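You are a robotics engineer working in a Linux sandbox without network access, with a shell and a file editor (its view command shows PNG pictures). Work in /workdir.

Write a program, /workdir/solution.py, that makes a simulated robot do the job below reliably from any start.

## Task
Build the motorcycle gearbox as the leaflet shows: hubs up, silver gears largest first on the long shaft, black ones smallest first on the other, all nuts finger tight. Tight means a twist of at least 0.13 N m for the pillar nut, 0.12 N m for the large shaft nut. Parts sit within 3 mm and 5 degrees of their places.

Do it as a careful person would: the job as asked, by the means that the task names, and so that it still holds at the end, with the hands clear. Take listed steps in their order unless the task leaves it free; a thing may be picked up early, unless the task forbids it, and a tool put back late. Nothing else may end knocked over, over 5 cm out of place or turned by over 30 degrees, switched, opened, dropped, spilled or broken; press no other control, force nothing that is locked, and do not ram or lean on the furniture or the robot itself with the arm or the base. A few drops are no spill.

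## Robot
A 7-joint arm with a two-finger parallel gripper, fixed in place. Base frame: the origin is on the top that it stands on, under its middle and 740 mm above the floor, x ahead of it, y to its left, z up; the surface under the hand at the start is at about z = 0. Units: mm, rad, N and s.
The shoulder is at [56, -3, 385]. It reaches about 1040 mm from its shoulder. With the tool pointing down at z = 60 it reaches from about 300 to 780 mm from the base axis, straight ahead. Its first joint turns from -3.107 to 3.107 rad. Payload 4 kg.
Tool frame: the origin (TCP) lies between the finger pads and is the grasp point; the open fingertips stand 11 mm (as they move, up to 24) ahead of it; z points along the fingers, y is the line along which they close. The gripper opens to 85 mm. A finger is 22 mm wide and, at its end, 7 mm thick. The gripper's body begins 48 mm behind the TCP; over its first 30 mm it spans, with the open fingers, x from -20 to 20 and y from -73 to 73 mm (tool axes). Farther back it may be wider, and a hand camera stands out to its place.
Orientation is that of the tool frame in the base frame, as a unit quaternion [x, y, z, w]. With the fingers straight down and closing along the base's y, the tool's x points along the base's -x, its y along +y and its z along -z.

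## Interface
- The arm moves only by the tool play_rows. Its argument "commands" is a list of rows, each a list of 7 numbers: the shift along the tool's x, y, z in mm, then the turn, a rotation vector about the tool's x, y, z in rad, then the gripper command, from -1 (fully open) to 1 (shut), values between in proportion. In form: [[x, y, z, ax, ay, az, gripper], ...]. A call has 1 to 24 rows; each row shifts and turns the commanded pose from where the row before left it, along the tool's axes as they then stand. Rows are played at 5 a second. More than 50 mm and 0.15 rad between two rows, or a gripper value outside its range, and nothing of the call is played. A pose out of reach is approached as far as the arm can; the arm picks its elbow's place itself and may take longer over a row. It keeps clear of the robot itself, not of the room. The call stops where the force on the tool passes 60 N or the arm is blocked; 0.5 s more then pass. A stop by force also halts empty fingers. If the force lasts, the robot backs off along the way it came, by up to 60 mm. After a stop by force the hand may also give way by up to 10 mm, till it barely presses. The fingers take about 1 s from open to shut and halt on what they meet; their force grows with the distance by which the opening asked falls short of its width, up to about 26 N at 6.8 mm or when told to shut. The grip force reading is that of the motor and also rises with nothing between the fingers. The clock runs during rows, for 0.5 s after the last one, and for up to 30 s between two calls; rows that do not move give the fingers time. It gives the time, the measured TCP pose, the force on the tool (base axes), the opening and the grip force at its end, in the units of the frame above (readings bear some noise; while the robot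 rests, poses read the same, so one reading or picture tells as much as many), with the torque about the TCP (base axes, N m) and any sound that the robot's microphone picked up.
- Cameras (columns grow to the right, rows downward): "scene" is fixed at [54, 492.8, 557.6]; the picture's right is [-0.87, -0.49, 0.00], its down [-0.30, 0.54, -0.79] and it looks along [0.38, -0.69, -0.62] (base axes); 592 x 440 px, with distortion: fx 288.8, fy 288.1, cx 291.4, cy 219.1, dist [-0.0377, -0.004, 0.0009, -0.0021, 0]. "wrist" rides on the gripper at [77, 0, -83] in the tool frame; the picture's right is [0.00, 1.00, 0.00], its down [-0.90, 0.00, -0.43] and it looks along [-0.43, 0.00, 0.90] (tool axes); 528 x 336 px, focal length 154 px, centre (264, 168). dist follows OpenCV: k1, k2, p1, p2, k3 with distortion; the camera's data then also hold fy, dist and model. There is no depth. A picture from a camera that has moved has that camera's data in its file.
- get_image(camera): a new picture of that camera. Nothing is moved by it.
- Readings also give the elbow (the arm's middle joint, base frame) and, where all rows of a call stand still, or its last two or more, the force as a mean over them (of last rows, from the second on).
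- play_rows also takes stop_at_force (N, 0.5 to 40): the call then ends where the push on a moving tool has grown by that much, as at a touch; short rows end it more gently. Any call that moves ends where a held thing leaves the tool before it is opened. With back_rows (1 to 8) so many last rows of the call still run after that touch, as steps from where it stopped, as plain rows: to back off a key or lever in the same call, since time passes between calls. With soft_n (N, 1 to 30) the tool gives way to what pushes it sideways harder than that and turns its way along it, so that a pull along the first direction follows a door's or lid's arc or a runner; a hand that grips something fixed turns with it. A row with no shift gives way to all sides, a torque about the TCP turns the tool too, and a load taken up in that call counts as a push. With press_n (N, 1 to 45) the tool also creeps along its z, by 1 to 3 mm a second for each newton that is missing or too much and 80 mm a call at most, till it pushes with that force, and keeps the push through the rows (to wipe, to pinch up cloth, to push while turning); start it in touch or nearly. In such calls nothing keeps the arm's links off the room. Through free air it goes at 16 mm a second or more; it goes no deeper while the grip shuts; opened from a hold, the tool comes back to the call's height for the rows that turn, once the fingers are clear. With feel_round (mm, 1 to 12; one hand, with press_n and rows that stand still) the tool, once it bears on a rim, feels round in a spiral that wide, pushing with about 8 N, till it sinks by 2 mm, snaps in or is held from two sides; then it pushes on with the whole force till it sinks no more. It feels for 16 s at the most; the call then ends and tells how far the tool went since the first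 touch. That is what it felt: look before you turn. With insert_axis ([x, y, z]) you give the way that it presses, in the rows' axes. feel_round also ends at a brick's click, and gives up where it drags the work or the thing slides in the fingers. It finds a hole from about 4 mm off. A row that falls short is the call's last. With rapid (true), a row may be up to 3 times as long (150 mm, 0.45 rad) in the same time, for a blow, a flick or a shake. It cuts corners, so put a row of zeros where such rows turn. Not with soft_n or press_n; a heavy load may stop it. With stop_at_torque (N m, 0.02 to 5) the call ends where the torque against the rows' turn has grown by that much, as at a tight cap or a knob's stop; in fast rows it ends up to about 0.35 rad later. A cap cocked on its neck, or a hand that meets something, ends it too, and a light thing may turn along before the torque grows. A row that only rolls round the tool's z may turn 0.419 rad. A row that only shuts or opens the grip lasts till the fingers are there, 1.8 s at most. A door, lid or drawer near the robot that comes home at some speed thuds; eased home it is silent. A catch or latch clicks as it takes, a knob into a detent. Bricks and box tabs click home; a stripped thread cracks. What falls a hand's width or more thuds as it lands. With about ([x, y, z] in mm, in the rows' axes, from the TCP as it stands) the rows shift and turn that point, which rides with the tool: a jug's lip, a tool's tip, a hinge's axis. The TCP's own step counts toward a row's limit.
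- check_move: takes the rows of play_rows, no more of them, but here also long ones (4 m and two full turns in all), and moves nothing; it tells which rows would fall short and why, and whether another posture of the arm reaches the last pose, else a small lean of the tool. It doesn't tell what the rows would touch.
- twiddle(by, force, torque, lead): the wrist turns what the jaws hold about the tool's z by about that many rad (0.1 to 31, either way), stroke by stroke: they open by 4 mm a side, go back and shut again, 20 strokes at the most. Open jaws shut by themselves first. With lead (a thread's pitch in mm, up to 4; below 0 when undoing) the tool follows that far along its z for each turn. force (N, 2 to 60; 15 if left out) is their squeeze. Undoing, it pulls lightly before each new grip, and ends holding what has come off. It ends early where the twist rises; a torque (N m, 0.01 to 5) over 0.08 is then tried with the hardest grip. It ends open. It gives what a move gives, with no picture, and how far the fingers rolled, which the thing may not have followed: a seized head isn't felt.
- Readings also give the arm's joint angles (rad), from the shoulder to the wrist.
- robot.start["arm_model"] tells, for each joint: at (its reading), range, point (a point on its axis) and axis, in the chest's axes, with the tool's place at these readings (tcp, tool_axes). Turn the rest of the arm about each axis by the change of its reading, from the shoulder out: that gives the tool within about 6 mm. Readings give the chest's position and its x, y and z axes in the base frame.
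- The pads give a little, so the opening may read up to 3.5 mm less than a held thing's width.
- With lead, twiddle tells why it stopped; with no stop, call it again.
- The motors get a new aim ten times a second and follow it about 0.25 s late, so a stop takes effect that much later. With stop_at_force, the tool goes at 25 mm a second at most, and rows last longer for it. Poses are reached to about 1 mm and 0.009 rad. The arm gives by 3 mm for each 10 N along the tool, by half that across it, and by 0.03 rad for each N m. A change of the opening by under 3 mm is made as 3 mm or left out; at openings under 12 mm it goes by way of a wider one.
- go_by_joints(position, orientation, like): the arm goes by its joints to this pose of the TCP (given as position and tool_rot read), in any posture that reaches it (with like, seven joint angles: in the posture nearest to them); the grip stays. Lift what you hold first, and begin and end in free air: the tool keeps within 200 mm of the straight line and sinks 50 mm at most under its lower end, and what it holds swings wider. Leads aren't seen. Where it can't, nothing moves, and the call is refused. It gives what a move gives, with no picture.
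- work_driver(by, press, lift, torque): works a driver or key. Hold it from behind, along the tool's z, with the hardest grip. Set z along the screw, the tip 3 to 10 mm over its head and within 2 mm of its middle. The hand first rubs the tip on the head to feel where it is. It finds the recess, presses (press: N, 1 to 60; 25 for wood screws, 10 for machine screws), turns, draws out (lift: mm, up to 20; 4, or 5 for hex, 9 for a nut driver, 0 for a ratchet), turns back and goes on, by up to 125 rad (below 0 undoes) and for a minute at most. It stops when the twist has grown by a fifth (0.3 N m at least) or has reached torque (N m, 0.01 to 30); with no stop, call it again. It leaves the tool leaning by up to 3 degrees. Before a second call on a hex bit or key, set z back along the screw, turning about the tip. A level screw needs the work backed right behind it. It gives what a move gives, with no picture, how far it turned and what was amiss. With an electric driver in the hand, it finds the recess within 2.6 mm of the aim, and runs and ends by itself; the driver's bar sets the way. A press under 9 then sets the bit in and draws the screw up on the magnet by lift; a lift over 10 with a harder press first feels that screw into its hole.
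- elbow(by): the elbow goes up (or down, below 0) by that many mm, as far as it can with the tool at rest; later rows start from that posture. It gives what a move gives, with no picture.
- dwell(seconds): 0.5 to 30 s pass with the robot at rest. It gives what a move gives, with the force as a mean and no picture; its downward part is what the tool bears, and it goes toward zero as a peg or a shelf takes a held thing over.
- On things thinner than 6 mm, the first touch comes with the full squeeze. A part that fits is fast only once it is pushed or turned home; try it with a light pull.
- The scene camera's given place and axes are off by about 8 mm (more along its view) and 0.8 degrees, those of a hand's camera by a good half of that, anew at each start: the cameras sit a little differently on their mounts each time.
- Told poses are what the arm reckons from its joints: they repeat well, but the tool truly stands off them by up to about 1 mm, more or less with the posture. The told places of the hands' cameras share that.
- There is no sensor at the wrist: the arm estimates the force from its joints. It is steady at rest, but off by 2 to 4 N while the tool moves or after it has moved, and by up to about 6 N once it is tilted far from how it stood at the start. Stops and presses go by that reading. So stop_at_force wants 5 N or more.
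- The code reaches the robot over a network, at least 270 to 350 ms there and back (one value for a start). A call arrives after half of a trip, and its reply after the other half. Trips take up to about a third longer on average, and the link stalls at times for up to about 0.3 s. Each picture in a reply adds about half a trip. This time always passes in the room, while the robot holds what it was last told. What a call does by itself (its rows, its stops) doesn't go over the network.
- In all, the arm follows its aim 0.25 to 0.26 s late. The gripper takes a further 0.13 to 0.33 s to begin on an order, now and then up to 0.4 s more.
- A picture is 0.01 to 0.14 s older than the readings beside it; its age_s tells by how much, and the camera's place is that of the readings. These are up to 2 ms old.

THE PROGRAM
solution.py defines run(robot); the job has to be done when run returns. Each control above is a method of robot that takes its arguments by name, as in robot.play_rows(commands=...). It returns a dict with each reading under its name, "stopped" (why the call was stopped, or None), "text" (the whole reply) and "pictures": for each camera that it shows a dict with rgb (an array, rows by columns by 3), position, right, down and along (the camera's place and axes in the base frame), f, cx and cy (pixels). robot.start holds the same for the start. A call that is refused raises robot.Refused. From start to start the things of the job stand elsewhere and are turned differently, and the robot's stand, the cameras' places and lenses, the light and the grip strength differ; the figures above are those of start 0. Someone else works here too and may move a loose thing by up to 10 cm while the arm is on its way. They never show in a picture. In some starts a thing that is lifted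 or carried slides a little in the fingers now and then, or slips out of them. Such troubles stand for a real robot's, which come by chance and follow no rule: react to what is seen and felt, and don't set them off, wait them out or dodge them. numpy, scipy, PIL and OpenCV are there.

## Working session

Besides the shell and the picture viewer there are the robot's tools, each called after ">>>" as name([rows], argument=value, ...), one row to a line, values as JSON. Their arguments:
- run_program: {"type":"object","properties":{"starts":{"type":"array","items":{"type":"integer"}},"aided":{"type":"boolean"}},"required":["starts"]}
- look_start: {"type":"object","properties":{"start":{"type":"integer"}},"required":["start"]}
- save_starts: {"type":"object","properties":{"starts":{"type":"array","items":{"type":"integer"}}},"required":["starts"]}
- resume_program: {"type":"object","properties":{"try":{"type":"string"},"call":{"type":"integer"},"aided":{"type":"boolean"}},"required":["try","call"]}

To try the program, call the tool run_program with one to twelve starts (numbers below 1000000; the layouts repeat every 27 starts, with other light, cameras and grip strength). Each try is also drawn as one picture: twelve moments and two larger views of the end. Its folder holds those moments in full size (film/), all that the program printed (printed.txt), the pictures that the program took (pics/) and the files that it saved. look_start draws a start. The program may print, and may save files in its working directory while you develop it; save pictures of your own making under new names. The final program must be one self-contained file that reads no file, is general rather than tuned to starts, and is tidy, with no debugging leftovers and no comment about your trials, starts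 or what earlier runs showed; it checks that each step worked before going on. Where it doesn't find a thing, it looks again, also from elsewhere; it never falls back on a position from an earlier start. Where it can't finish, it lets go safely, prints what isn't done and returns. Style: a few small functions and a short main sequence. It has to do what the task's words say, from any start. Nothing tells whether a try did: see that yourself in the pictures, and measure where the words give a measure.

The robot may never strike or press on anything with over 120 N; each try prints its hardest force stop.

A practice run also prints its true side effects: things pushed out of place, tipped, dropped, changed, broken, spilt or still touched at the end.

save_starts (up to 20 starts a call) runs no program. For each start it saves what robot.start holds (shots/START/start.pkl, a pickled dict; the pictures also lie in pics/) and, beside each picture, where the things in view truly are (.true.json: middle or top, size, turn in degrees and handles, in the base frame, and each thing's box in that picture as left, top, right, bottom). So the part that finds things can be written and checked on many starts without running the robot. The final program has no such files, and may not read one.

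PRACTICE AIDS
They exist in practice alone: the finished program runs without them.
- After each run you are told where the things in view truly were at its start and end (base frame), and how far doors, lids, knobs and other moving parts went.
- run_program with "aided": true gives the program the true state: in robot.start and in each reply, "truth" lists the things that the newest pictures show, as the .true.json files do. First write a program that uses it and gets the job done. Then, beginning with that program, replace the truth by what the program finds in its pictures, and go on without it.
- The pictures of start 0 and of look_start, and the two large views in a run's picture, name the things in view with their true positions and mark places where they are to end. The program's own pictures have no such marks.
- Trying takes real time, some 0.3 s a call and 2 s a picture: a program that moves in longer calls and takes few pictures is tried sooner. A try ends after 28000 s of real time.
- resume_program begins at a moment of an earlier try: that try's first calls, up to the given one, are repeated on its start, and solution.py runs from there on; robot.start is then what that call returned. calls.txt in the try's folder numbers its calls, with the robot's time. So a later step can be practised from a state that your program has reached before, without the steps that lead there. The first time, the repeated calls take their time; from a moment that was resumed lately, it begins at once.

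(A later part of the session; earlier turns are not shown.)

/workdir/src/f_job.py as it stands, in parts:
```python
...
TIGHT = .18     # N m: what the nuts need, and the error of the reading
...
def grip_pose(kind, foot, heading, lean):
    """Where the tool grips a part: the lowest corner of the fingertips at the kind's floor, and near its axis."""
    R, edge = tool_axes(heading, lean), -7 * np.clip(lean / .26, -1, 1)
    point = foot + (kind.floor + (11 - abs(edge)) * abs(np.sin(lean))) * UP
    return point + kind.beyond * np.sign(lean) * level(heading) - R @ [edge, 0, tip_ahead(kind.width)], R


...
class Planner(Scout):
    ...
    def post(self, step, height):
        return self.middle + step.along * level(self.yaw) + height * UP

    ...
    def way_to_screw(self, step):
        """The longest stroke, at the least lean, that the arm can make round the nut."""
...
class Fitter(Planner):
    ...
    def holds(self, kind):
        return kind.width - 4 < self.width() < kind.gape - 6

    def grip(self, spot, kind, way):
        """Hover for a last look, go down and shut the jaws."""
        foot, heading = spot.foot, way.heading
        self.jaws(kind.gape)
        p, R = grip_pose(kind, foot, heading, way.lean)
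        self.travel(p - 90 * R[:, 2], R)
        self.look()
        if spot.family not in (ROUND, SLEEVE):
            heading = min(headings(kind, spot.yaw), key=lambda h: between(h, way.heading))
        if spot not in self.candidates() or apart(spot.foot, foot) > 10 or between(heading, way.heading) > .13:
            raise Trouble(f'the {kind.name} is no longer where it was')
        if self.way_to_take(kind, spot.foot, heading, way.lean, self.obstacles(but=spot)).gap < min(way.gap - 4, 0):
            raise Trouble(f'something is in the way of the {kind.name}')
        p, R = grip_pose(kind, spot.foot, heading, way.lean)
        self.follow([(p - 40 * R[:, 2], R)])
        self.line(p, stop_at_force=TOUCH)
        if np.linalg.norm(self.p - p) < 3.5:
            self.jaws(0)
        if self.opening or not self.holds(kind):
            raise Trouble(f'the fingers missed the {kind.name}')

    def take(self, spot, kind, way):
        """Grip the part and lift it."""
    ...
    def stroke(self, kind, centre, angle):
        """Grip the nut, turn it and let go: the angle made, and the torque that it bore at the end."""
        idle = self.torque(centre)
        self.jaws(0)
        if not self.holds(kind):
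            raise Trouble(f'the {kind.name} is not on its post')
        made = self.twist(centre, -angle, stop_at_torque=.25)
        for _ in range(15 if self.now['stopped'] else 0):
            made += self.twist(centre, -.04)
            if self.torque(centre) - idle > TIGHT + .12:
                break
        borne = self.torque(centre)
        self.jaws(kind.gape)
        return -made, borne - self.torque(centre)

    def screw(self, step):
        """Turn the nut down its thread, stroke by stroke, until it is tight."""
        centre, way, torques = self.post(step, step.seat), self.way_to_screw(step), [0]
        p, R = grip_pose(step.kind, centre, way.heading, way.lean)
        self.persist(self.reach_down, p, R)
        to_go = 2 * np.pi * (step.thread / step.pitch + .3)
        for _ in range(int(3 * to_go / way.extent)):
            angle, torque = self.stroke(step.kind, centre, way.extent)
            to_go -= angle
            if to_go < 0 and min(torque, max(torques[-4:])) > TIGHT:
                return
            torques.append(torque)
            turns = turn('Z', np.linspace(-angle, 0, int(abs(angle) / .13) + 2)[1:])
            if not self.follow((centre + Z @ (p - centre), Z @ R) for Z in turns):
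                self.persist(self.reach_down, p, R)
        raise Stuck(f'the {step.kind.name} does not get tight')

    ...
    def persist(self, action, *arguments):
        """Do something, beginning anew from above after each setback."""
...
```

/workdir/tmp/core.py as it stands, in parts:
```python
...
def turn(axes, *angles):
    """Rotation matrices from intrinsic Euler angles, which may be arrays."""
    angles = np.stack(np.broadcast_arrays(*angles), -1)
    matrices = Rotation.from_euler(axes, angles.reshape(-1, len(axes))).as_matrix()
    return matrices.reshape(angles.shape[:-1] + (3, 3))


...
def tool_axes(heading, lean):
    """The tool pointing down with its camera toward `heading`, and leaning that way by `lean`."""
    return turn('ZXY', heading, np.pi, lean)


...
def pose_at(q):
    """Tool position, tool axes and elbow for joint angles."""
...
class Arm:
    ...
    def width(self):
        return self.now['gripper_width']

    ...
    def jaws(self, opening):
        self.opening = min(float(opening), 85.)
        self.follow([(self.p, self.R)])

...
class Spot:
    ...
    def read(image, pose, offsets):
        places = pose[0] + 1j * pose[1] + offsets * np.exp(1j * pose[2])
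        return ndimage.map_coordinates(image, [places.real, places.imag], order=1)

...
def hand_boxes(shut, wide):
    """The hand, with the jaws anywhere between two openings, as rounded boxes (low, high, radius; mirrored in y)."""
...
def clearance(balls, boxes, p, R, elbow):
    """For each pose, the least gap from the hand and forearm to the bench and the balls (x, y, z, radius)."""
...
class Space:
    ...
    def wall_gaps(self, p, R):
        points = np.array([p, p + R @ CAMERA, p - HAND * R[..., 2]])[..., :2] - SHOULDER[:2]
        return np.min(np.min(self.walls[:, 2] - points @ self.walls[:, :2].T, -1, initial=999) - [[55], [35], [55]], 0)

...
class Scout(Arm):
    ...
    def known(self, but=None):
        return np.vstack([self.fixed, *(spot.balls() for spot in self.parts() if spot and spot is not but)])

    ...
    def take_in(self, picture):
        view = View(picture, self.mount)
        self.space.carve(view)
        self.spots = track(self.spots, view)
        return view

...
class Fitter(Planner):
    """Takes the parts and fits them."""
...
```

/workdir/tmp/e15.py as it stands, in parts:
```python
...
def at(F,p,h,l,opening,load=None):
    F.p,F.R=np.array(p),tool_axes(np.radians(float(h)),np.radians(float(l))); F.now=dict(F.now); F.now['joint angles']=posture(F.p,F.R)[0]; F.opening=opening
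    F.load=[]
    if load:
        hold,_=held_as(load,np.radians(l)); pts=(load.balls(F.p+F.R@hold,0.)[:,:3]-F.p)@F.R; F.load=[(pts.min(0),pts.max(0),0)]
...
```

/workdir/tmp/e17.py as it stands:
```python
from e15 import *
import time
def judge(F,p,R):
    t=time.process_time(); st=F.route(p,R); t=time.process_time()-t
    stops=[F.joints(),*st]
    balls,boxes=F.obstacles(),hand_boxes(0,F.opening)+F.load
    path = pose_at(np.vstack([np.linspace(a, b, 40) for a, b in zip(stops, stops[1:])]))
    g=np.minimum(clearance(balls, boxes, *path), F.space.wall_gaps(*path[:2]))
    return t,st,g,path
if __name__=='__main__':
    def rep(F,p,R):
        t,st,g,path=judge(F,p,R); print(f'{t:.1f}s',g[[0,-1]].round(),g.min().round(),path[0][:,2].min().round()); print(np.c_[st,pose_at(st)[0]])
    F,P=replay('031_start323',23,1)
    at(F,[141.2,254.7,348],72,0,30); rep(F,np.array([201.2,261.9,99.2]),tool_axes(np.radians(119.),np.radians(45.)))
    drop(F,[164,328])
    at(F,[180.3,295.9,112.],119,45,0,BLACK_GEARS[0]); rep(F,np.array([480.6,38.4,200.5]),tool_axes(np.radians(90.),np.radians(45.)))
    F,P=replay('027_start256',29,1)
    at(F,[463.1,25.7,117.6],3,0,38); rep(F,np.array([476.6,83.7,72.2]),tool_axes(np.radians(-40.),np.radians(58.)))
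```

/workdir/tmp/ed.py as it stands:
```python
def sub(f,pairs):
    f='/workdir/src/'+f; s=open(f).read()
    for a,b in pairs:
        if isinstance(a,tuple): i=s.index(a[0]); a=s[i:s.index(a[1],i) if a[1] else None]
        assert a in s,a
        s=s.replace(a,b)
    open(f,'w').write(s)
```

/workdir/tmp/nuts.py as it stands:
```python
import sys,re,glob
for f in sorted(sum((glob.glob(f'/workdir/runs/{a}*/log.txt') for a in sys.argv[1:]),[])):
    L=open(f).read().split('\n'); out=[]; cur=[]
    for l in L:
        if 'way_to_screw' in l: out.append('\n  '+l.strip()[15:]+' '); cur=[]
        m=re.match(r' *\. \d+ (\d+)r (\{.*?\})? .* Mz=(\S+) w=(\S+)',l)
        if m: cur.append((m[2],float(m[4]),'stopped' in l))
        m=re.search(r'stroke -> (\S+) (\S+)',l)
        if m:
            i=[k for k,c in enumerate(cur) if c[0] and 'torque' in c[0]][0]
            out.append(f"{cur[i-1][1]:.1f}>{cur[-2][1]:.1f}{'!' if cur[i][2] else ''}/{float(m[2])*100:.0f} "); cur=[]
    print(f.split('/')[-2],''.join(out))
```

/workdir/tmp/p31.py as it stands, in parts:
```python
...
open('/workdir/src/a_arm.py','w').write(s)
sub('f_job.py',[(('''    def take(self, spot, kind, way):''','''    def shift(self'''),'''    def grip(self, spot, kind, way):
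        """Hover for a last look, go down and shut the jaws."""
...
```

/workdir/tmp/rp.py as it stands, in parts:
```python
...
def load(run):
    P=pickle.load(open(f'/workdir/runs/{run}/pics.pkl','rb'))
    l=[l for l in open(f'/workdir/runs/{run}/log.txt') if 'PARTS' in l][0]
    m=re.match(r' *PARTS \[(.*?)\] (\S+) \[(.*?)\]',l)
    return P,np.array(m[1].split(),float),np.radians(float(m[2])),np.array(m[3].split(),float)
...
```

```bash
cd /workdir; python tmp/nuts.py 032_start333 031_start315 032_start335 032_start326 032_start327 032_start334 | cut -c1-620; awk '/way_to_screw/{n++} n==3' runs/032_start333/log.txt | tail -22 | cut -c1-200
```

```text
031_start315 
   (gap 2.5 h60 l0 z3.1) 21.2>21.2/1 21.2>21.2/0 21.2>21.2/-12 21.2>21.2/-4 21.2>21.2!/1 20.1>19.6/7 19.6>19.2/4 19.2>19.2/7 19.2>19.2!/2 19.6>19.6!/0 16.8>16.8/2 16.8>16.8/-2 16.8>16.8!/2 17.2>16.8/5 17.2>16.8!/1 16.8>17.2!/38 19.6>16.8!/21 
   (gap 2.5 h60 l0 z3.1) 20.4>19.6/9 19.6>19.6/4 19.6>19.6!/3 20.1>19.6/8 19.6>19.6/9 19.6>17.2/2 17.2>16.8/1 17.2>16.8/6 16.8>16.8!/1 19.6>19.6/3 19.6>19.6/2 19.6>19.6/-2 19.6>19.2/6 19.2>16.8!/13 19.2>17.2!/50 18.4>17.7!/52 
   (gap 2.5 h60 l0 z3.1) 26.9>26.9/2 26.9>26.9/1 26.9>26.9/-1 26.9>26.9/1 26.9>26.9/11 24.5>21.9/4 21.9>21.9!/2 21.9>21.9!/-0 24.8>21.9!/1 24.5>21.9/6 21.9>21.9/1 21.9>21.9/2 21.9>21.9!/19 25.2>21.9!/20 
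032_start326 
   (gap 2.5 h90 l0 z3.1) 20.8>19.6/2 19.6>19.6/0 19.6>19.6/-1 19.6>19.6/1 19.6>19.6/0 19.2>18.0/3 19.2>17.6/-7 18.0>17.2/1 17.2>16.8/5 16.8>16.8/0 16.8>16.8/2 16.8>16.8/0 16.8>17.2!/30 19.6>19.6!/4 19.2>19.2!/0 19.2>19.6!/9 19.2>19.2!/-0 19.2>19.2/15 19.2>19.2/18 19.2>19.2/18 19.2>19.2!/10 19.2>19.6!/7 18.8>17.2!/-6 18.8>19.2!/3 18.8>19.2!/5 18.8>17.6!/30 18.8>18.8/16 18.8>18.8/20 
   (gap 2.5 h105 l0 z3.1) 20.4>19.6/6 19.6>19.6/1 19.6>19.6/10 19.6>19.6/5 19.6>19.6/-1 19.2>19.2/0 19.2>19.2/1 19.6>19.2/3 19.2>17.2/-2 16.8>16.8/3 16.8>16.8/5 16.8>16.8/3 16.8>17.2!/26 18.8>18.4/20 
   (gap 2.5 h105 l0 z3.1) 26.0>25.2/8 25.2>24.8/4 25.2>25.2!/1 25.2>24.8/8 24.8>24.8/-2 24.8>24.8/7 24.8>23.2/1 24.4>22.8/-1 22.8>22.0/5 22.0>22.0/-2 22.0>22.0/-3 22.0>22.0/5 22.0>22.0!/38 25.2>22.8!/38 
032_start327 
   (gap 2.5 h90 l0 z3.1) 20.4>19.6/-8 19.6>19.6/-10 19.6>19.6/8 19.6>19.6/6 19.6>19.6/-3 19.6>19.6!/-4 18.5>16.6/1 16.6>16.6/1 16.6>16.6/1 16.6>16.6/1 17.0>16.6/-4 16.6>17.0!/27 17.0>17.0!/17 17.8>17.0!/19 
   (gap 2.5 h105 l0 z3.1) 20.4>19.6/4 19.6>19.6/8 19.6>19.6/5 19.6>19.6/8 19.6>19.6/10 19.6>18.1/2 19.2>17.0/-2 17.0>16.6/0 16.6>16.6/1 16.6>16.6/9 16.6>16.6/4 16.6>17.0!/30 17.0>18.5/-11 18.5>17.8!/38 
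   (gap 2.5 h90 l0 z3.1) 26.6>26.6/1 26.6>26.6/2 26.6>26.6/0 26.6>26.6/1 26.6>26.3/3 26.3>21.8/0 23.3>23.3/8 24.4>22.6/11 22.6>21.8/5 21.8>21.8/1 21.8>21.8!/3 21.8>21.8!/3 21.8>21.8/16 21.8>22.6!/56 24.1>22.6!/48 
032_start333 
   (gap 2.5 h45 l0 z3.1) 20.7>20.4/2 20.4>19.6/14 19.6>19.6/-13 19.6>19.6/5 19.6>19.6/-4 19.6>17.1/3 17.1>16.8/1 16.8>16.8/-2 16.8>16.8/2 16.8>16.8/3 16.8>16.8/-5 16.8>16.8/9 16.8>16.8!/29 19.3>17.6!/47 
   (gap 2.5 h75 l-8 z2.1) 21.3>21.3/2 20.7>20.4/10 20.4>19.9/3 19.3>19.3/-5 19.3>16.8/6 18.5>16.8/13 19.3>16.8/7 19.3>17.1/-3 16.8>16.8/1 16.8>16.8/1 16.8>16.8!/2 19.6>19.6/21 19.6>19.6/10 19.6>19.6/4 19.6>19.6/-1 19.6>16.8/2 17.1>16.8/3 19.3>19.3/12 19.3>19.6!/12 19.3>17.6!/42 18.8>17.6!/53 
   (gap 2.5 h45 l0 z3.1) 26.9>26.9/3 26.9>26.9/4 26.9>26.9/1 26.9>26.9/1 26.9>26.9/0 26.9>22.1/-4 23.2>22.1/2 22.4>22.1/2 22.1>22.1/-7 22.1>22.1/9 22.1>22.1/19 22.1>22.1!/20 
032_start334 
   (gap 2.5 h60 l-15 z1.0) 20.3>19.6/3 20.9>20.9/18 20.9>20.9/-9 19.6>19.6/13 20.9>20.9/1 21.2>21.2/1 19.6>19.6/1 20.9>19.6/7 21.2>21.2!/-0 19.6>19.6/2 20.0>20.0/2 20.0>20.0/14 19.6>19.6/1 20.0>20.0/-6 20.0>19.6/-1 19.6>19.6/7 20.0>19.6/3 19.6>19.6/3 19.6>19.6/2 19.6>19.6/7 19.6>19.6/2 19.6>19.6/7 19.6>19.6/4 19.6>19.6/3 19.6>19.6/3 19.6>19.6/3 19.6>19.6/4 19.3>19.3/4 19.6>19.3/4 17.3>17.3/6 17.3>17.3/4 17.3>17.3/5 17.3>17.3/6 17.3>17.3/5 17.3>17.3/5 17.3>17.3/12 17.3>0.7/-19 18.4>14.0!/11 19.3>17.6!/23 19.3>19.3!/1 19.3>19.3/0 19.3>19.3/0 19.3>17.3!/33 
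   (gap 2.5 h90 l0 z3.1) 20.9>19.6/0 19.6>19.6/0 19.6>19.6/17 19.6>19.6/0 19.6>19.6/-5 19.6>19.6/-8 19.3>18.0/5 18.4>17.6/-1 17.6>17.3/-2 17.3>17.3/14 16.7>16.7/1 16.7>16.7/-1 16.7>19.6!/8 19.6>19.3!/2 19.6>19.3!/2 19.6>19.3!/-1 19.6>19.6!/4 19.6>18.0!/24 19.6>18.7!/21 
   (gap 2.8 h90 l-8 z2.1) 25.9>25.6/2 26.8>26.8/2 26.5>24.8/2 26.8>25.2/2 22.0>22.0/16 22.0>22.0/1 25.2>22.0/-2 25.2>24.8/2 22.0>22.0/1 24.8>22.0/2 22.0>22.0/3 22.0>22.0/5 24.5>22.0/1 22.0>22.0/3 22.3>22.0/4 22.0>22.0/3 24.5>22.0/1 22.0>22.0/-5 22.0>22.0/1 22.0>22.0/-2 22.0>22.0/-1 22.0>22.0/-2 22.0>22.0/12 22.0>22.9!/36 24.5>22.9!/37 
032_start335 
   (gap 2.5 h30 l0 z3.1) 19.6>19.6!/0 21.1>21.1/9 21.1>21.1/-2 21.1>21.1/-1 21.1>21.1/7 21.1>21.1/13 21.1>19.6/11 20.8>19.6!/-0 18.8>16.8/2 17.2>16.8/10 17.2>16.8!/3 19.6>19.6/-10 19.6>19.6!/3 18.8>19.2/19 19.2>19.2!/4 18.8>18.8/22 
   (gap 2.5 h30 l0 z3.1) 20.8>20.8!/-1 19.6>19.6!/2 19.6>19.6!/-0 19.6>19.6/-5 19.6>19.6/-11 19.6>19.6/-7 19.6>19.6/1 19.6>18.0/2 19.6>17.6/-13 18.0>17.6!/-0 17.2>16.8/-17 16.8>16.8/-5 16.8>16.8/-2 16.8>16.8/18 16.8>19.2/19 
   (gap 2.5 h30 l0 z3.1) 25.2>25.2/-10 24.8>24.8/-13 24.8>24.8!/15 25.6>25.2/-4 25.2>24.8/15 25.2>25.2/6 25.2>25.2/-10 25.2>25.2/18 25.2>25.2/7 25.2>24.8/2 24.8>24.8/-10 24.8>22.1!/5 22.1>22.3!/42 24.8>22.3!/41 
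    . 563 1r  p=[333.3  20.9 152. ] F=[-2.2  3.1  0.1] Mz=0.23 w=22.1 q3=0.0 
    . 564 23r {'stop_at_torque': 0.25} p=[332.6  20.5 151.6] F=[-3.4  0.1 -0.3] Mz=0.26 w=22.1 q3=0.9 
    . 565 1r  p=[332.7  20.5 151.6] F=[ 0.5  0.4 -0.9] Mz=0.17 w=33.9 q3=0.9 
   stroke -> 3.14 0.09
   . 566 24r  p=[334.7  20.1 151.6] F=[-0.3  0.3 -1.2] Mz=0.13 w=33.9 q3=0.0 
   . 567 1r  p=[334.6  20.1 151.6] F=[ 0.2  0.5 -1.7] Mz=0.29 w=33.9 q3=0.0 
    . 568 1r  p=[333.1  20.9 151.5] F=[-1.6  1.7 -0.9] Mz=0.19 w=22.1 q3=0.0 
    . 569 23r {'stop_at_torque': 0.25} p=[332.9  20.5 151. ] F=[-3.2 -0.5 -1. ] Mz=0.21 w=22.1 q3=0.9 
    . 570 1r  p=[334.4  20.4 152.1] F=[-0.7  1.1 -2.7] Mz=0.02 w=33.9 q3=0.9 
   stroke -> 3.14 0.19
   . 571 24r  p=[333.9  19.9 151.8] F=[ 1.4  0.3 -1. ] Mz=0.2 w=33.9 q3=0.1 
   . 572 1r  p=[333.9  20.1 152. ] F=[ 1.1  1.3 -0.5] Mz=0.07 w=33.9 q3=0.0 
    . 573 1r  p=[333.4  20.8 152. ] F=[-0.6  4.  -0.6] Mz=0.14 w=22.1 q3=0.0 
    . 574 23r {'stop_at_torque': 0.25} p=[333.2  20.4 151.5] F=[-0.5  1.6 -1. ] Mz=-0.14 w=22.1 q3=0.8 stopped in row 21: the torque grew by the amount asked; the commanded pose is now the measured on
    . 575 1r  p=[333.2  20.5 151.5] F=[ 0.4  0.1 -1.4] Mz=0.42 w=22.1 q3=0.8 
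    . 576 1r  p=[333.2  20.4 151.3] F=[ 0.6  0.3 -0.7] Mz=0.22 w=33.9 q3=0.8 
   stroke -> 2.79 0.20
 DONE large shaft nut@21 []
 withdraw  [call 576 t=1514 pic 54]
  . 577 1r  p=[333.   20.4 194.6] F=[ 0.5  0.7 -1.9] Mz=0.06 w=33.9 q3=1.0 
 . 578 2r  p=[332.9  20.9 279.6] F=[ 0.4  0.1 -1.7] Mz=0.12 w=33.9 q3=1.3 
 END cpu 92.862729593
```

```bash
cd /workdir/tmp; grep -B3 -A3 "TIGHT route -[18]" ../runs/032_start33[23]/log.txt | cut -c1-200; cat > e20.py <<'E'
from e17 import *
def rep(run,n,p0,h0,g,h,l):
    P,mid,yaw,mount=load(run); F=Fitter(R0())
    for p in P[:n]: F.take_in(p)
    at(F,p0,h0,0,30); t,st,gp,path=judge(F,np.array(g),tool_axes(np.radians(h),np.radians(l)))
    print(t,np.c_[st,pose_at(st)[0]]); i=gp.argmin(); one=[x[i:i+1] for x in path]
    print(gp.min(),path[0][i],'walls',F.space.wall_gaps(*one[:2]),'known',clearance(F.known(),hand_boxes(0,30),*one),F.space.walls)
import subprocess
for run in '032_start332','032_start333':
    L=open(f'../runs/{run}/log.txt').read().split('\n'); i=[k for k,l in enumerate(L) if 'TIGHT' in l][0]
    m=re.search(r'travel \[(.*?)\] h(\S+)l(\S+) .*pic (\d+)',L[i-1]); f=re.search(r'from \[(.*?)\] h(\S+)l',L[i])
    rep(run,int(m[4]),np.array(f[1].split(),float),float(f[2]),np.array(m[1].split(),float),float(m[2]),float(m[3]))
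E
cat ../src/[a-f]_*.py > core.py; OMP_NUM_THREADS=1 python e20.py
```

```text
../runs/032_start332/log.txt-   travel [ 161.9 -421.2  337. ] h-76l0 [call 10 t=22 pic 4]
../runs/032_start332/log.txt-  look_at [516. 408.   0.] 420 0.00 [call 12 t=26 pic 5]
../runs/032_start332/log.txt-   travel [458.6 356.7 337. ] h42l0 [call 12 t=26 pic 5]
../runs/032_start332/log.txt:    TIGHT route -8 (68 53) n2 from [ 161.9 -421.2  337. ] h-76l0
../runs/032_start332/log.txt-  look_at [716. 112.   0.] 420 0.00 [call 16 t=46 pic 6]
../runs/032_start332/log.txt-   travel [640.1  99.  337. ] h10l0 [call 16 t=46 pic 6]
../runs/032_start332/log.txt-  look_at [ 612. -168.    0.] 420 0.00 [call 18 t=50 pic 7]
--
../runs/032_start333/log.txt-   travel [132.9 418.4 337. ] h115l0 [call 11 t=26 pic 4]
../runs/032_start333/log.txt-  look_at [620. -96.   0.] 420 0.00 [call 13 t=33 pic 5]
../runs/032_start333/log.txt-   travel [544.1 -83.  337. ] h-10l0 [call 13 t=33 pic 5]
../runs/032_start333/log.txt:    TIGHT route -11 (68 34) n1 from [132.9 418.4 337. ] h115l0
../runs/032_start333/log.txt-  look_at [ 484. -376.    0.] 420 0.00 [call 16 t=50 pic 6]
../runs/032_start333/log.txt-   travel [ 426.4 -324.9  337. ] h-42l-0 [call 16 t=50 pic 6]
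../runs/032_start333/log.txt-  look_at [612. 184.   0.] 420 0.00 [call 18 t=53 pic 7]
11.154527429 [[  0.73   0.47   0.     1.3    0.     1.37   0.01 433.85 331.95 387.  ]
 [  0.73   0.59   0.     1.27   0.     1.28   0.   458.6  356.7  337.  ]]
-8.029182596176156 [ 519.67 -104.94  363.89] walls [-8.03] known [99.] [[  0.78   0.62 813.35]
 [  0.71   0.71 808.93]
 [  0.     1.   696.  ]
 [ -1.     0.   472.  ]
 [ -0.71  -0.71 492.15]
 [  0.    -1.   704.  ]
 [  0.31  -0.95 692.11]
 [  0.32  -0.95 693.17]
 [  0.71  -0.71 678.82]
 [  0.97  -0.26 575.15]
 [  1.    -0.03 647.62]
 [  1.     0.   664.  ]]
10.225100545 [[ -0.17   0.49  -0.     1.44   0.     1.21  -0.   544.1  -83.   337.  ]]
-10.739498144423465 [440.75 257.22 337.91] walls [-10.74] known [99.] [[  0.76   0.65 556.67]
 [  0.71   0.71 593.97]
 [ -0.66   0.75 519.28]
 [ -0.71   0.71 486.49]
 [  0.71  -0.71 690.14]
 [  0.75  -0.66 680.07]
 [  0.97  -0.24 754.77]
 [  1.    -0.08 747.41]
 [  1.     0.   744.  ]]
```

```bash
cd /workdir/tmp; python - <<'E'
from ed import sub
sub('f_job.py',[(("    def screw(self, step):","            turns = turn('Z', np.linspace(-angle"),'''    def screw(self, step):
        """Turn the nut down its thread, stroke by stroke, until it has borne the torque three times."""
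        centre, way, firm = self.post(step, step.seat), self.way_to_screw(step), 0
        p, R = grip_pose(step.kind, centre, way.heading, way.lean)
        self.persist(self.reach_down, p, R)
        to_go = 2 * np.pi * step.thread / step.pitch
        for _ in range(int(4 * to_go / way.extent)):
            angle, torque = self.stroke(step.kind, centre, way.extent)
            to_go -= angle
            firm += to_go < 0 and torque > TIGHT
            if firm == 3:
                return
'''),
("""            if self.torque(centre) - idle > TIGHT + .12:
""","""            if self.torque(centre) - idle > TIGHT + .12 or not self.holds(kind):
"""),
("""            self.jaws(0)
        if self.opening or not self.holds(kind):
""","""            self.jaws(0)
        if self.width() < 5:    # it is lower than this kind
            spot.scores[spot.kind] /= 5
        if self.opening or not self.holds(kind):
""")])
E
cd ..; tmp/build.sh
```

```text
1296 solution.py
```

>>> run_program(starts=[318,322,321,350])

```text
start 318: the program ran to its end; ended at 312 s after 122 calls; force stops 0; side effects: none; picture: runs/033_start318/film.png
truly, at the start (base frame, mm): largest silver gear middle [470.0, 163.0, 9.0], turned 151.0 degrees; smallest black gear middle [-37.0, 285.0, 9.0], turned 134.0 degrees; large silver gear middle [228.0, 25.0, 9.0], turned 169.0 degrees; small black gear middle [111.0, 619.0, 9.0], turned -58.0 degrees; small silver gear middle [298.0, -62.0, 9.0], turned 78.0 degrees; smallest silver gear middle [429.0, -51.0, 9.0], turned -149.0 degrees; largest black gear middle [235.0, 329.0, 9.0], turned -118.0 degrees; pillar sleeve middle [63.0, 425.0, 38.0], turned 104.0 degrees; red shaft bearing middle [327.0, 50.0, 5.0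], turned -43.0 degrees; pillar sleeve middle [61.0, 391.0, 10.0], turned 63.0 degrees; red shaft bearing middle [285.0, 126.0, 5.0], turned 59.0 degrees; bearing bridge middle [126.0, 443.0, 6.0], turned -50.0 degrees; front sprocket middle [568.0, 73.0, 8.0], turned 31.0 degrees; pillar nut middle [146.0, 332.0, 6.0], turned 63.0 degrees; pillar nut middle [288.0, 255.0, 6.0], turned 52.0 degrees; large shaft nut middle [347.0, -14.0, 6.0], turned 177.0 degrees
truly, at the end (base frame, mm): largest silver gear middle [156.0, 197.0, 32.0], turned 180.0 degrees; large silver gear middle [156.0, 197.0, 50.0], turned 158.0 degrees; small black gear middle [127.0, 227.0, 50.0], turned 175.0 degrees; small silver gear middle [156.0, 197.0, 68.0], turned 96.0 degrees; large black gear middle [-138.0, 382.0, 9.0], turned -57.0 degrees; smallest silver gear middle [429.0, -51.0, 9.0], turned -149.0 degrees; largest black gear middle [235.0, 329.0, 9.0], turned -118.0 degrees; pillar sleeve middle [63.0, 425.0, 38.0], turned 104.0 degrees; red shaft bearing middle [327.0, 50.0, 5.0], turned -43.0 degrees; pillar sleeve middle [61.0, 391.0, 10.0], turned 63.0 degrees; red shaft bearing middle [285.0, 126.0, 5.0], turned 59.0 degrees; bearing bridge middle [126.0, 443.0, 6.0], turned -50.0 degrees; front sprocket middle [568.0, 73.0, 8.0], turned 31.0 degrees; pillar nut middle [146.0, 332.0, 6.0], turned 63.0 degrees; pillar nut middle [288.0, 255.0, 6.0], turned 52.0 degrees; large shaft nut middle [347.0, -14.0, 6.0], turned 177.0 degrees
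Stopped: the robot's own stand leaves no room for the large black gear on its shaft. Not done: large black gear, smallest silver gear, largest black gear, pillar sleeve, pillar sleeve, bearing bridge, shaft bearing, shaft bearing, pillar nut, pillar nut, front sprocket, large shaft nut

start 322: the program ran to its end; ended at 372 s after 138 calls; force stops 0; side effects: none; picture: runs/033_start322/film.png
truly, at the start (base frame, mm): largest silver gear middle [577.0, 47.0, 9.0], turned 98.0 degrees; smallest black gear middle [-158.0, 551.0, 9.0], turned 59.0 degrees; large silver gear middle [207.0, 42.0, 9.0], turned 168.0 degrees; small black gear middle [-4.0, 491.0, 9.0], turned 5.0 degrees; small silver gear middle [350.0, 179.0, 9.0], turned 149.0 degrees; large black gear middle [223.0, 315.0, 9.0], turned -21.0 degrees; smallest silver gear middle [318.0, -38.0, 9.0], turned 116.0 degrees; largest black gear middle [-108.0, 426.0, 9.0], turned -114.0 degrees; pillar sleeve middle [-161.0, 363.0, 38.0], turned 118.0 degrees; red shaft bearing middle [309.0, 270.0, 5.0], turned -22.0 degrees; pillar sleeve middle [64.0, 576.0, 38.0], turned 96.0 degrees; red shaft bearing middle [513.0, -19.0, 5.0], turned 159.0 degrees; bearing bridge middle [99.0, 386.0, 6.0], turned -153.0 degrees; front sprocket middle [525.0, 224.0, 8.0], turned -142.0 degrees; pillar nut middle [-121.0, 604.0, 6.0], turned 91.0 degrees; pillar nut middle [439.0, 91.0, 6.0], turned -168.0 degrees
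truly, at the end (base frame, mm): largest silver gear middle [156.0, 197.0, 32.0], turned 15.0 degrees; large silver gear middle [157.0, 197.0, 50.0], turned 130.0 degrees; small black gear middle [126.0, 227.0, 50.0], turned -68.0 degrees; small silver gear middle [156.0, 198.0, 68.0], turned 133.0 degrees; large black gear middle [223.0, 315.0, 9.0], turned -21.0 degrees; smallest silver gear middle [318.0, -38.0, 9.0], turned 116.0 degrees; largest black gear middle [-108.0, 426.0, 9.0], turned -114.0 degrees; pillar sleeve middle [-161.0, 363.0, 38.0], turned 118.0 degrees; red shaft bearing middle [309.0, 270.0, 5.0], turned -22.0 degrees; pillar sleeve middle [64.0, 576.0, 38.0], turned 96.0 degrees; red shaft bearing middle [513.0, -19.0, 5.0], turned 159.0 degrees; bearing bridge middle [99.0, 386.0, 6.0], turned -153.0 degrees; front sprocket middle [525.0, 224.0, 8.0], turned -142.0 degrees; pillar nut middle [-121.0, 604.0, 6.0], turned 91.0 degrees; pillar nut middle [439.0, 91.0, 6.0], turned -168.0 degrees; large shaft nut middle [426.0, 162.0, 6.0], turned -150.0 degrees
Stopped: the robot's own stand leaves no room for the large black gear on its shaft. Not done: large black gear, smallest silver gear, largest black gear, pillar sleeve, pillar sleeve, bearing bridge, shaft bearing, shaft bearing, pillar nut, pillar nut, front sprocket, large shaft nut

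start 321: the program ran to its end; ended at 1849 s after 840 calls; force stops 0; side effects: none; picture: runs/033_start321/film.png
truly, at the start (base frame, mm): largest silver gear middle [419.0, -189.0, 9.0], turned -129.0 degrees; smallest black gear middle [202.0, 259.0, 9.0], turned 150.0 degrees; large silver gear middle [211.0, -92.0, 9.0], turned -124.0 degrees; small black gear middle [264.0, 499.0, 9.0], turned 11.0 degrees; small silver gear middle [322.0, -208.0, 9.0], turned 80.0 degrees; large black gear middle [270.0, 433.0, 9.0], turned 177.0 degrees; smallest silver gear middle [201.0, -362.0, 9.0], turned 156.0 degrees; largest black gear middle [510.0, 425.0, 9.0], turned 31.0 degrees; pillar sleeve middle [159.0, 411.0, 38.0], turned -99.0 degrees; red shaft bearing middle [384.0, -42.0, 5.0], turned -40.0 degrees; pillar sleeve middle [144.0, 277.0, 38.0], turned 71.0 degrees; red shaft bearing middle [76.0, -258.0, 5.0], turned -51.0 degrees; bearing bridge middle [365.0, 278.0, 6.0], turned -85.0 degrees; front sprocket middle [303.0, -84.0, 8.0], turned -3.0 degrees; pillar nut middle [258.0, 264.0, 6.0], turned 61.0 degrees; pillar nut middle [362.0, -293.0, 6.0], turned -74.0 degrees
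truly, at the end (base frame, mm): largest silver gear middle [250.0, 79.0, 32.0], turned -102.0 degrees; large silver gear middle [250.0, 79.0, 50.0], turned -33.0 degrees; small silver gear middle [250.0, 79.0, 68.0], turned 178.0 degrees; largest black gear middle [250.0, 121.0, 86.0], turned -57.0 degrees; pillar sleeve middle [250.0, 30.0, 58.0], turned -113.0 degrees; pillar sleeve middle [250.0, 170.0, 58.0], turned 56.0 degrees; red shaft bearing middle [250.0, 121.0, 104.0], turned 82.0 degrees; bearing bridge middle [250.0, 100.0, 102.0], turned -90.0 degrees; front sprocket middle [250.0, 79.0, 117.0], turned 93.0 degrees; pillar nut middle [250.0, 30.0, 113.0], turned 159.0 degrees; pillar nut middle [250.0, 170.0, 113.0], turned -9.0 degrees; large shaft nut middle [250.0, 79.0, 131.0], turned -15.0 degrees; leaflet middle [568.0, 135.0, 133.0], turned -82.0 degrees
The gearbox is built.

start 350: the program ran to its end; ended at 1428 s after 569 calls; force stops 0; side effects: none; picture: runs/033_start350/film.png
truly, at the start (base frame, mm): largest silver gear middle [660.0, 185.0, 9.0], turned -8.0 degrees; smallest black gear middle [163.0, 326.0, 9.0], turned 117.0 degrees; large silver gear middle [666.0, -85.0, 9.0], turned 165.0 degrees; small black gear middle [263.0, -142.0, 9.0], turned -165.0 degrees; small silver gear middle [728.0, 30.0, 9.0], turned -40.0 degrees; large black gear middle [487.0, 147.0, 9.0], turned -158.0 degrees; smallest silver gear middle [493.0, 235.0, 9.0], turned -88.0 degrees; largest black gear middle [554.0, -85.0, 9.0], turned 9.0 degrees; pillar sleeve middle [341.0, 6.0, 38.0], turned -179.0 degrees; red shaft bearing middle [761.0, -96.0, 5.0], turned -127.0 degrees; pillar sleeve middle [238.0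, 51.0, 38.0], turned 85.0 degrees; red shaft bearing middle [752.0, 247.0, 5.0], turned -53.0 degrees; bearing bridge middle [339.0, 187.0, 6.0], turned -8.0 degrees; front sprocket middle [861.0, 283.0, 8.0], turned -80.0 degrees; pillar nut middle [821.0, 30.0, 6.0], turned 149.0 degrees; large shaft nut middle [962.0, -26.0, 6.0], turned -41.0 degrees
truly, at the end (base frame, mm): largest silver gear middle [521.0, 50.0, 32.0], turned 67.0 degrees; smallest black gear middle [479.0, 50.0, 32.0], turned 91.0 degrees; large silver gear middle [521.0, 50.0, 50.0], turned 179.0 degrees; small black gear middle [479.0, 50.0, 50.0], turned -34.0 degrees; small silver gear middle [521.0, 50.0, 68.0], turned -46.0 degrees; large black gear middle [479.0, 50.0, 68.0], turned -173.0 degrees; smallest silver gear middle [521.0, 50.0, 86.0], turned -42.0 degrees; largest black gear middle [479.0, 50.0, 86.0], turned 23.0 degrees; pillar sleeve middle [570.0, 51.0, 58.0], turned -179.0 degrees; pillar sleeve middle [430.0, 50.0, 58.0], turned 88.0 degrees; red shaft bearing middle [479.0, 50.0, 104.0], turned -79.0 degrees; bearing bridge middle [500.0, 50.0, 102.0], turned 0.0 degrees; front sprocket middle [521.0, 50.0, 117.0], turned -108.0 degrees; pillar nut middle [430.0, 50.0, 113.0], turned -65.0 degrees; pillar nut middle [570.0, 50.0, 113.0], turned 122.0 degrees; large shaft nut middle [521.0, 50.0, 131.0], turned -29.0 degrees
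The gearbox is built.
```

```bash
cd /workdir; for r in 027_start264 026_start241 022_start156; do echo == $r; cat runs/$r/printed.txt | cut -c1-200; grep -E "^ fit |lower ->|press_home ->|TROUBLE|plan ->" runs/$r/log.txt | cut -c1-110 | uniq | head -75; done | cut -c1-120 | head -150
```

```text
== 027_start264
Stopped: the bearing bridge does not go down to its seat. Not done: bearing bridge, shaft bearing, shaft bearing, pillar
 fit largest silver gear@21 [call 52 t=141 pic 19]
  plan -> (gap 20.2 h-12 l-15 z0.0) (gap 4.5 h360 l-15 z61.0)
   lower -> 61.00
   press_home -> 0
 fit smallest black gear@-21 [call 69 t=189 pic 21]
  plan -> (gap 32.0 h102 l-38 z0.0) (gap -3.5 h405 l-38 z23.0)
   lower -> 23.21
 fit large silver gear@21 [call 85 t=231 pic 23]
  plan -> (gap 7.8 h371 l-15 z0.0) (gap 3.9 h360 l-15 z59.0)
   lower -> 59.00
   press_home -> 0
 fit small black gear@-21 [call 99 t=272 pic 25]
  plan -> (gap 17.2 h177 l-38 z0.0) (gap 1.5 h420 l-38 z79.0)
   lower -> 79.00
   press_home -> 0
 fit small silver gear@21 [call 118 t=325 pic 27]
  plan -> (gap 31.8 h343 l-15 z0.0) (gap 3.9 h360 l-15 z59.0)
   lower -> 58.67
 fit large black gear@-21 [call 133 t=365 pic 29]
  plan -> (gap 46.7 h116 l8 z0.0) (gap 3.8 h570 l8 z97.0)
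   TROUBLE the fingers missed the large black gear
 fit large black gear@-21 [call 144 t=391 pic 31]
  plan -> (gap 46.7 h111 l-8 z0.0) (gap 6.3 h420 l-8 z97.0)
   lower -> 97.00
   press_home -> 0
 fit smallest silver gear@21 [call 178 t=464 pic 42]
  plan -> (gap 46.7 h-9 l-8 z0.0) (gap 2.5 h375 l-8 z77.0)
   lower -> 87.97
   press_home -> 0
 fit largest black gear@-21 [call 203 t=533 pic 44]
  plan -> (gap 13.8 h112 l-22 z0.0) (gap 4.6 h420 l-22 z91.0)
   lower -> 114.61
   TROUBLE the largest black gear does not go on
 fit largest black gear@-21 [call 229 t=634 pic 46]
  plan -> (gap 16.8 h119 l-22 z0.0) (gap 4.6 h420 l-22 z91.0)
   lower -> 115.74
   TROUBLE the largest black gear does not go on
 fit largest black gear@-21 [call 256 t=732 pic 49]
  plan -> (gap 15.4 h117 l-22 z0.0) (gap 4.6 h420 l-22 z91.0)
   TROUBLE something is in the way of the largest black gear
 fit largest black gear@-21 [call 264 t=750 pic 52]
  plan -> (gap 14.7 h-33 l-22 z0.0) (gap 4.6 h420 l-22 z91.0)
   lower -> 115.76
   TROUBLE the largest black gear does not go on
 fit largest black gear@-21 [call 288 t=834 pic 54]
  plan -> (gap 18.0 h124 l-22 z0.0) (gap 4.6 h420 l-22 z91.0)
   TROUBLE something is in the way of the largest black gear
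 fit largest black gear@-21 [call 296 t=851 pic 57]
  plan -> (gap 14.6 h-29 l-22 z0.0) (gap 4.6 h420 l-22 z91.0)
   lower -> 98.42
   press_home -> 0
 fit pillar sleeve@70 [call 317 t=913 pic 59]
  plan -> (gap 37.9 h90 l-15 z0.0) (gap 5.0 h465 l-15 z20.0)
   lower -> 20.57
 fit pillar sleeve@-70 [call 332 t=946 pic 62]
  plan -> (gap 11.1 h-25 l45 z0.0) (gap 6.0 h465 l-45 z20.0)
   lower -> 17.00
 fit bearing bridge@0 [call 347 t=988 pic 64]
  plan -> (gap 19.7 h130 l8 z0.0) (gap 1.2 h315 l8 z106.0)
   lower -> 115.28
   press_home -> 22.98
   lower -> 114.89
   press_home -> 22.78
   lower -> 116.37
   press_home -> 22.98
== 026_start241
Stopped: the large black gear does not go down to its seat. Not done: large black gear, smallest silver gear, largest bl
 fit largest silver gear@21 [call 52 t=133 pic 22]
  plan -> (gap 14.3 h100 l-8 z0.0) (gap 4.3 h465 l-8 z61.0)
   lower -> 61.00
   press_home -> 0
 fit smallest black gear@-21 [call 69 t=177 pic 24]
  plan -> (gap 28.2 h108 l-8 z0.0) (gap 0.2 h450 l-8 z47.0)
   lower -> 86.21
   press_home -> 0
 fit large silver gear@21 [call 90 t=261 pic 26]
  plan -> (gap 26.1 h9 l-22 z0.0) (gap 3.0 h345 l-22 z55.0)
   lower -> 55.00
   press_home -> 0
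 fit small black gear@-21 [call 107 t=300 pic 28]
  plan -> (gap 14.2 h102 l-30 z0.0) (gap 1.9 h420 l-30 z79.0)
   lower -> 79.00
   press_home -> 0
 fit small silver gear@21 [call 125 t=349 pic 30]
  plan -> (gap 26.3 h392 l-8 z0.0) (gap 2.3 h465 l-8 z59.0)
   lower -> 58.20
 fit large black gear@-21 [call 140 t=380 pic 32]
  plan -> (gap 14.8 h119 l-8 z0.0) (gap 5.5 h450 l-8 z89.0)
   lower -> 98.31
   press_home -> 39.50
   lower -> 98.12
   press_home -> 40.00
   lower -> 98.42
   press_home -> 40.10
== 022_start156
Stopped: the large black gear does not go down to its seat. Not done: large black gear, smallest silver gear, largest bl
 fit largest silver gear@21 [call 42 t=104 pic 18]
  plan -> (gap 17.5 h20 l-8 z0.0) (gap 4.3 h465 l-8 z61.0)
 fit smallest black gear@-21 [call 58 t=150 pic 20]
  plan -> (gap 32.0 h106 l-8 z0.0) (gap 0.5 h450 l-8 z47.0)
 fit large silver gear@21 [call 88 t=212 pic 22]
  plan -> (gap 41.8 h2 l-22 z0.0) (gap 3.0 h345 l-22 z55.0)
 fit small black gear@-21 [call 102 t=252 pic 24]
  plan -> (gap 21.0 h187 l-30 z0.0) (gap 1.9 h420 l-30 z79.0)
 fit small silver gear@21 [call 133 t=312 pic 26]
  plan -> (gap 30.7 h339 l-8 z0.0) (gap 2.3 h465 l-8 z59.0)
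 fit large black gear@-21 [call 158 t=365 pic 28]
  plan -> (gap 46.7 h115 l-8 z0.0) (gap 5.8 h450 l-8 z89.0)
```

View /workdir/runs/027_start264/film.png

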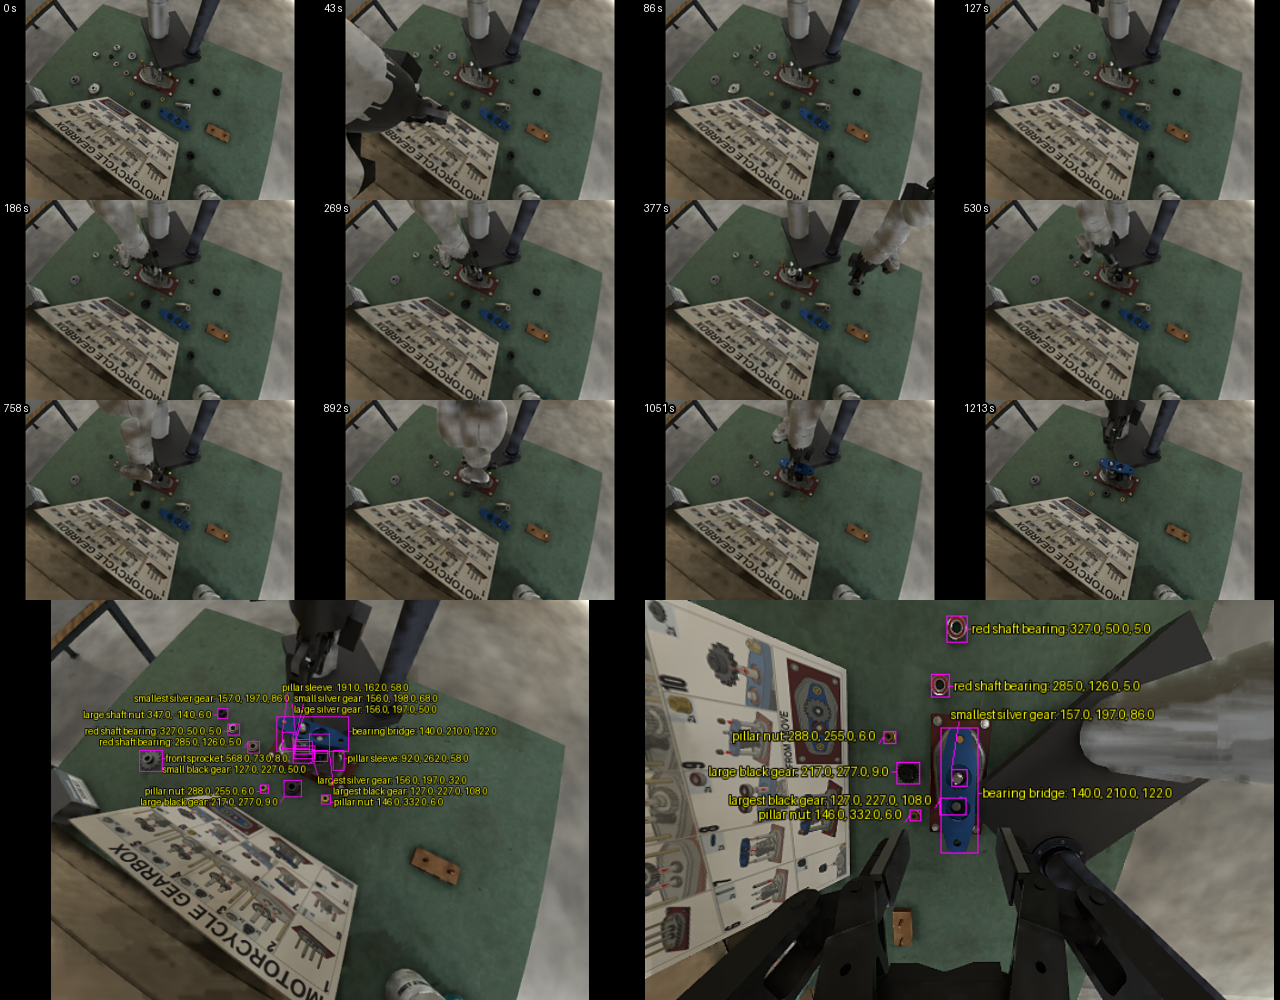

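```bash
cd /workdir; ls; ls src tmp runs | head -120; wc -l src/*
```

```text
__pycache__
pics
runs
shots
solution.py
src
start0
tmp
runs:
002_start1
004_start13
005_start40
006_start13
006_start67
006_start94
007_start13
008_start67
009_start67
010_start67
011_start67
012_start67
013_start103
013_start112
013_start122
014_start109
014_start122
015_start109
015_start122
016_start109
016_start122
017_start122
018_start112
018_start121
018_start130
019_start109
019_start111
019_start114
019_start115
019_start116
019_start118
019_start120
019_start124
019_start126
020_start115
021_start135
021_start138
022_start136
022_start139
022_start141
022_start142
022_start145
022_start147
022_start148
022_start151
022_start153
022_start156
022_start157
022_start159
023_start151
024_start164
024_start167
024_start170
024_start171
025_start189
025_start191
025_start192
025_start194
025_start197
025_start198
025_start200
025_start203
025_start204
025_start206
025_start208
025_start209
026_start218
026_start223
026_start226
026_start228
026_start231
026_start233
026_start234
026_start235
026_start236
026_start239
026_start241
026_start242
027_start244
027_start245
027_start248
027_start251
027_start255
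027_start256
027_start258
027_start259
027_start264
027_start265
027_start267
027_start269
028_start270
028_start271
028_start278
028_start282
029_start282
029_start297
029_start298
030_start282
030_start297
030_start298
031_start309
031_start310
031_start311
031_start312
031_start313
031_start314
031_start315
031_start316
031_start317
031_start319
031_start320
031_start323
032_start324
032_start325
032_start326
032_start327
032_start328
032_start329
032_start330
  176 src/a_arm.py
   53 src/b_view.py
  287 src/c_parts.py
  142 src/d_space.py
  176 src/e_worker.py
  393 src/f_job.py
 1227 total
```

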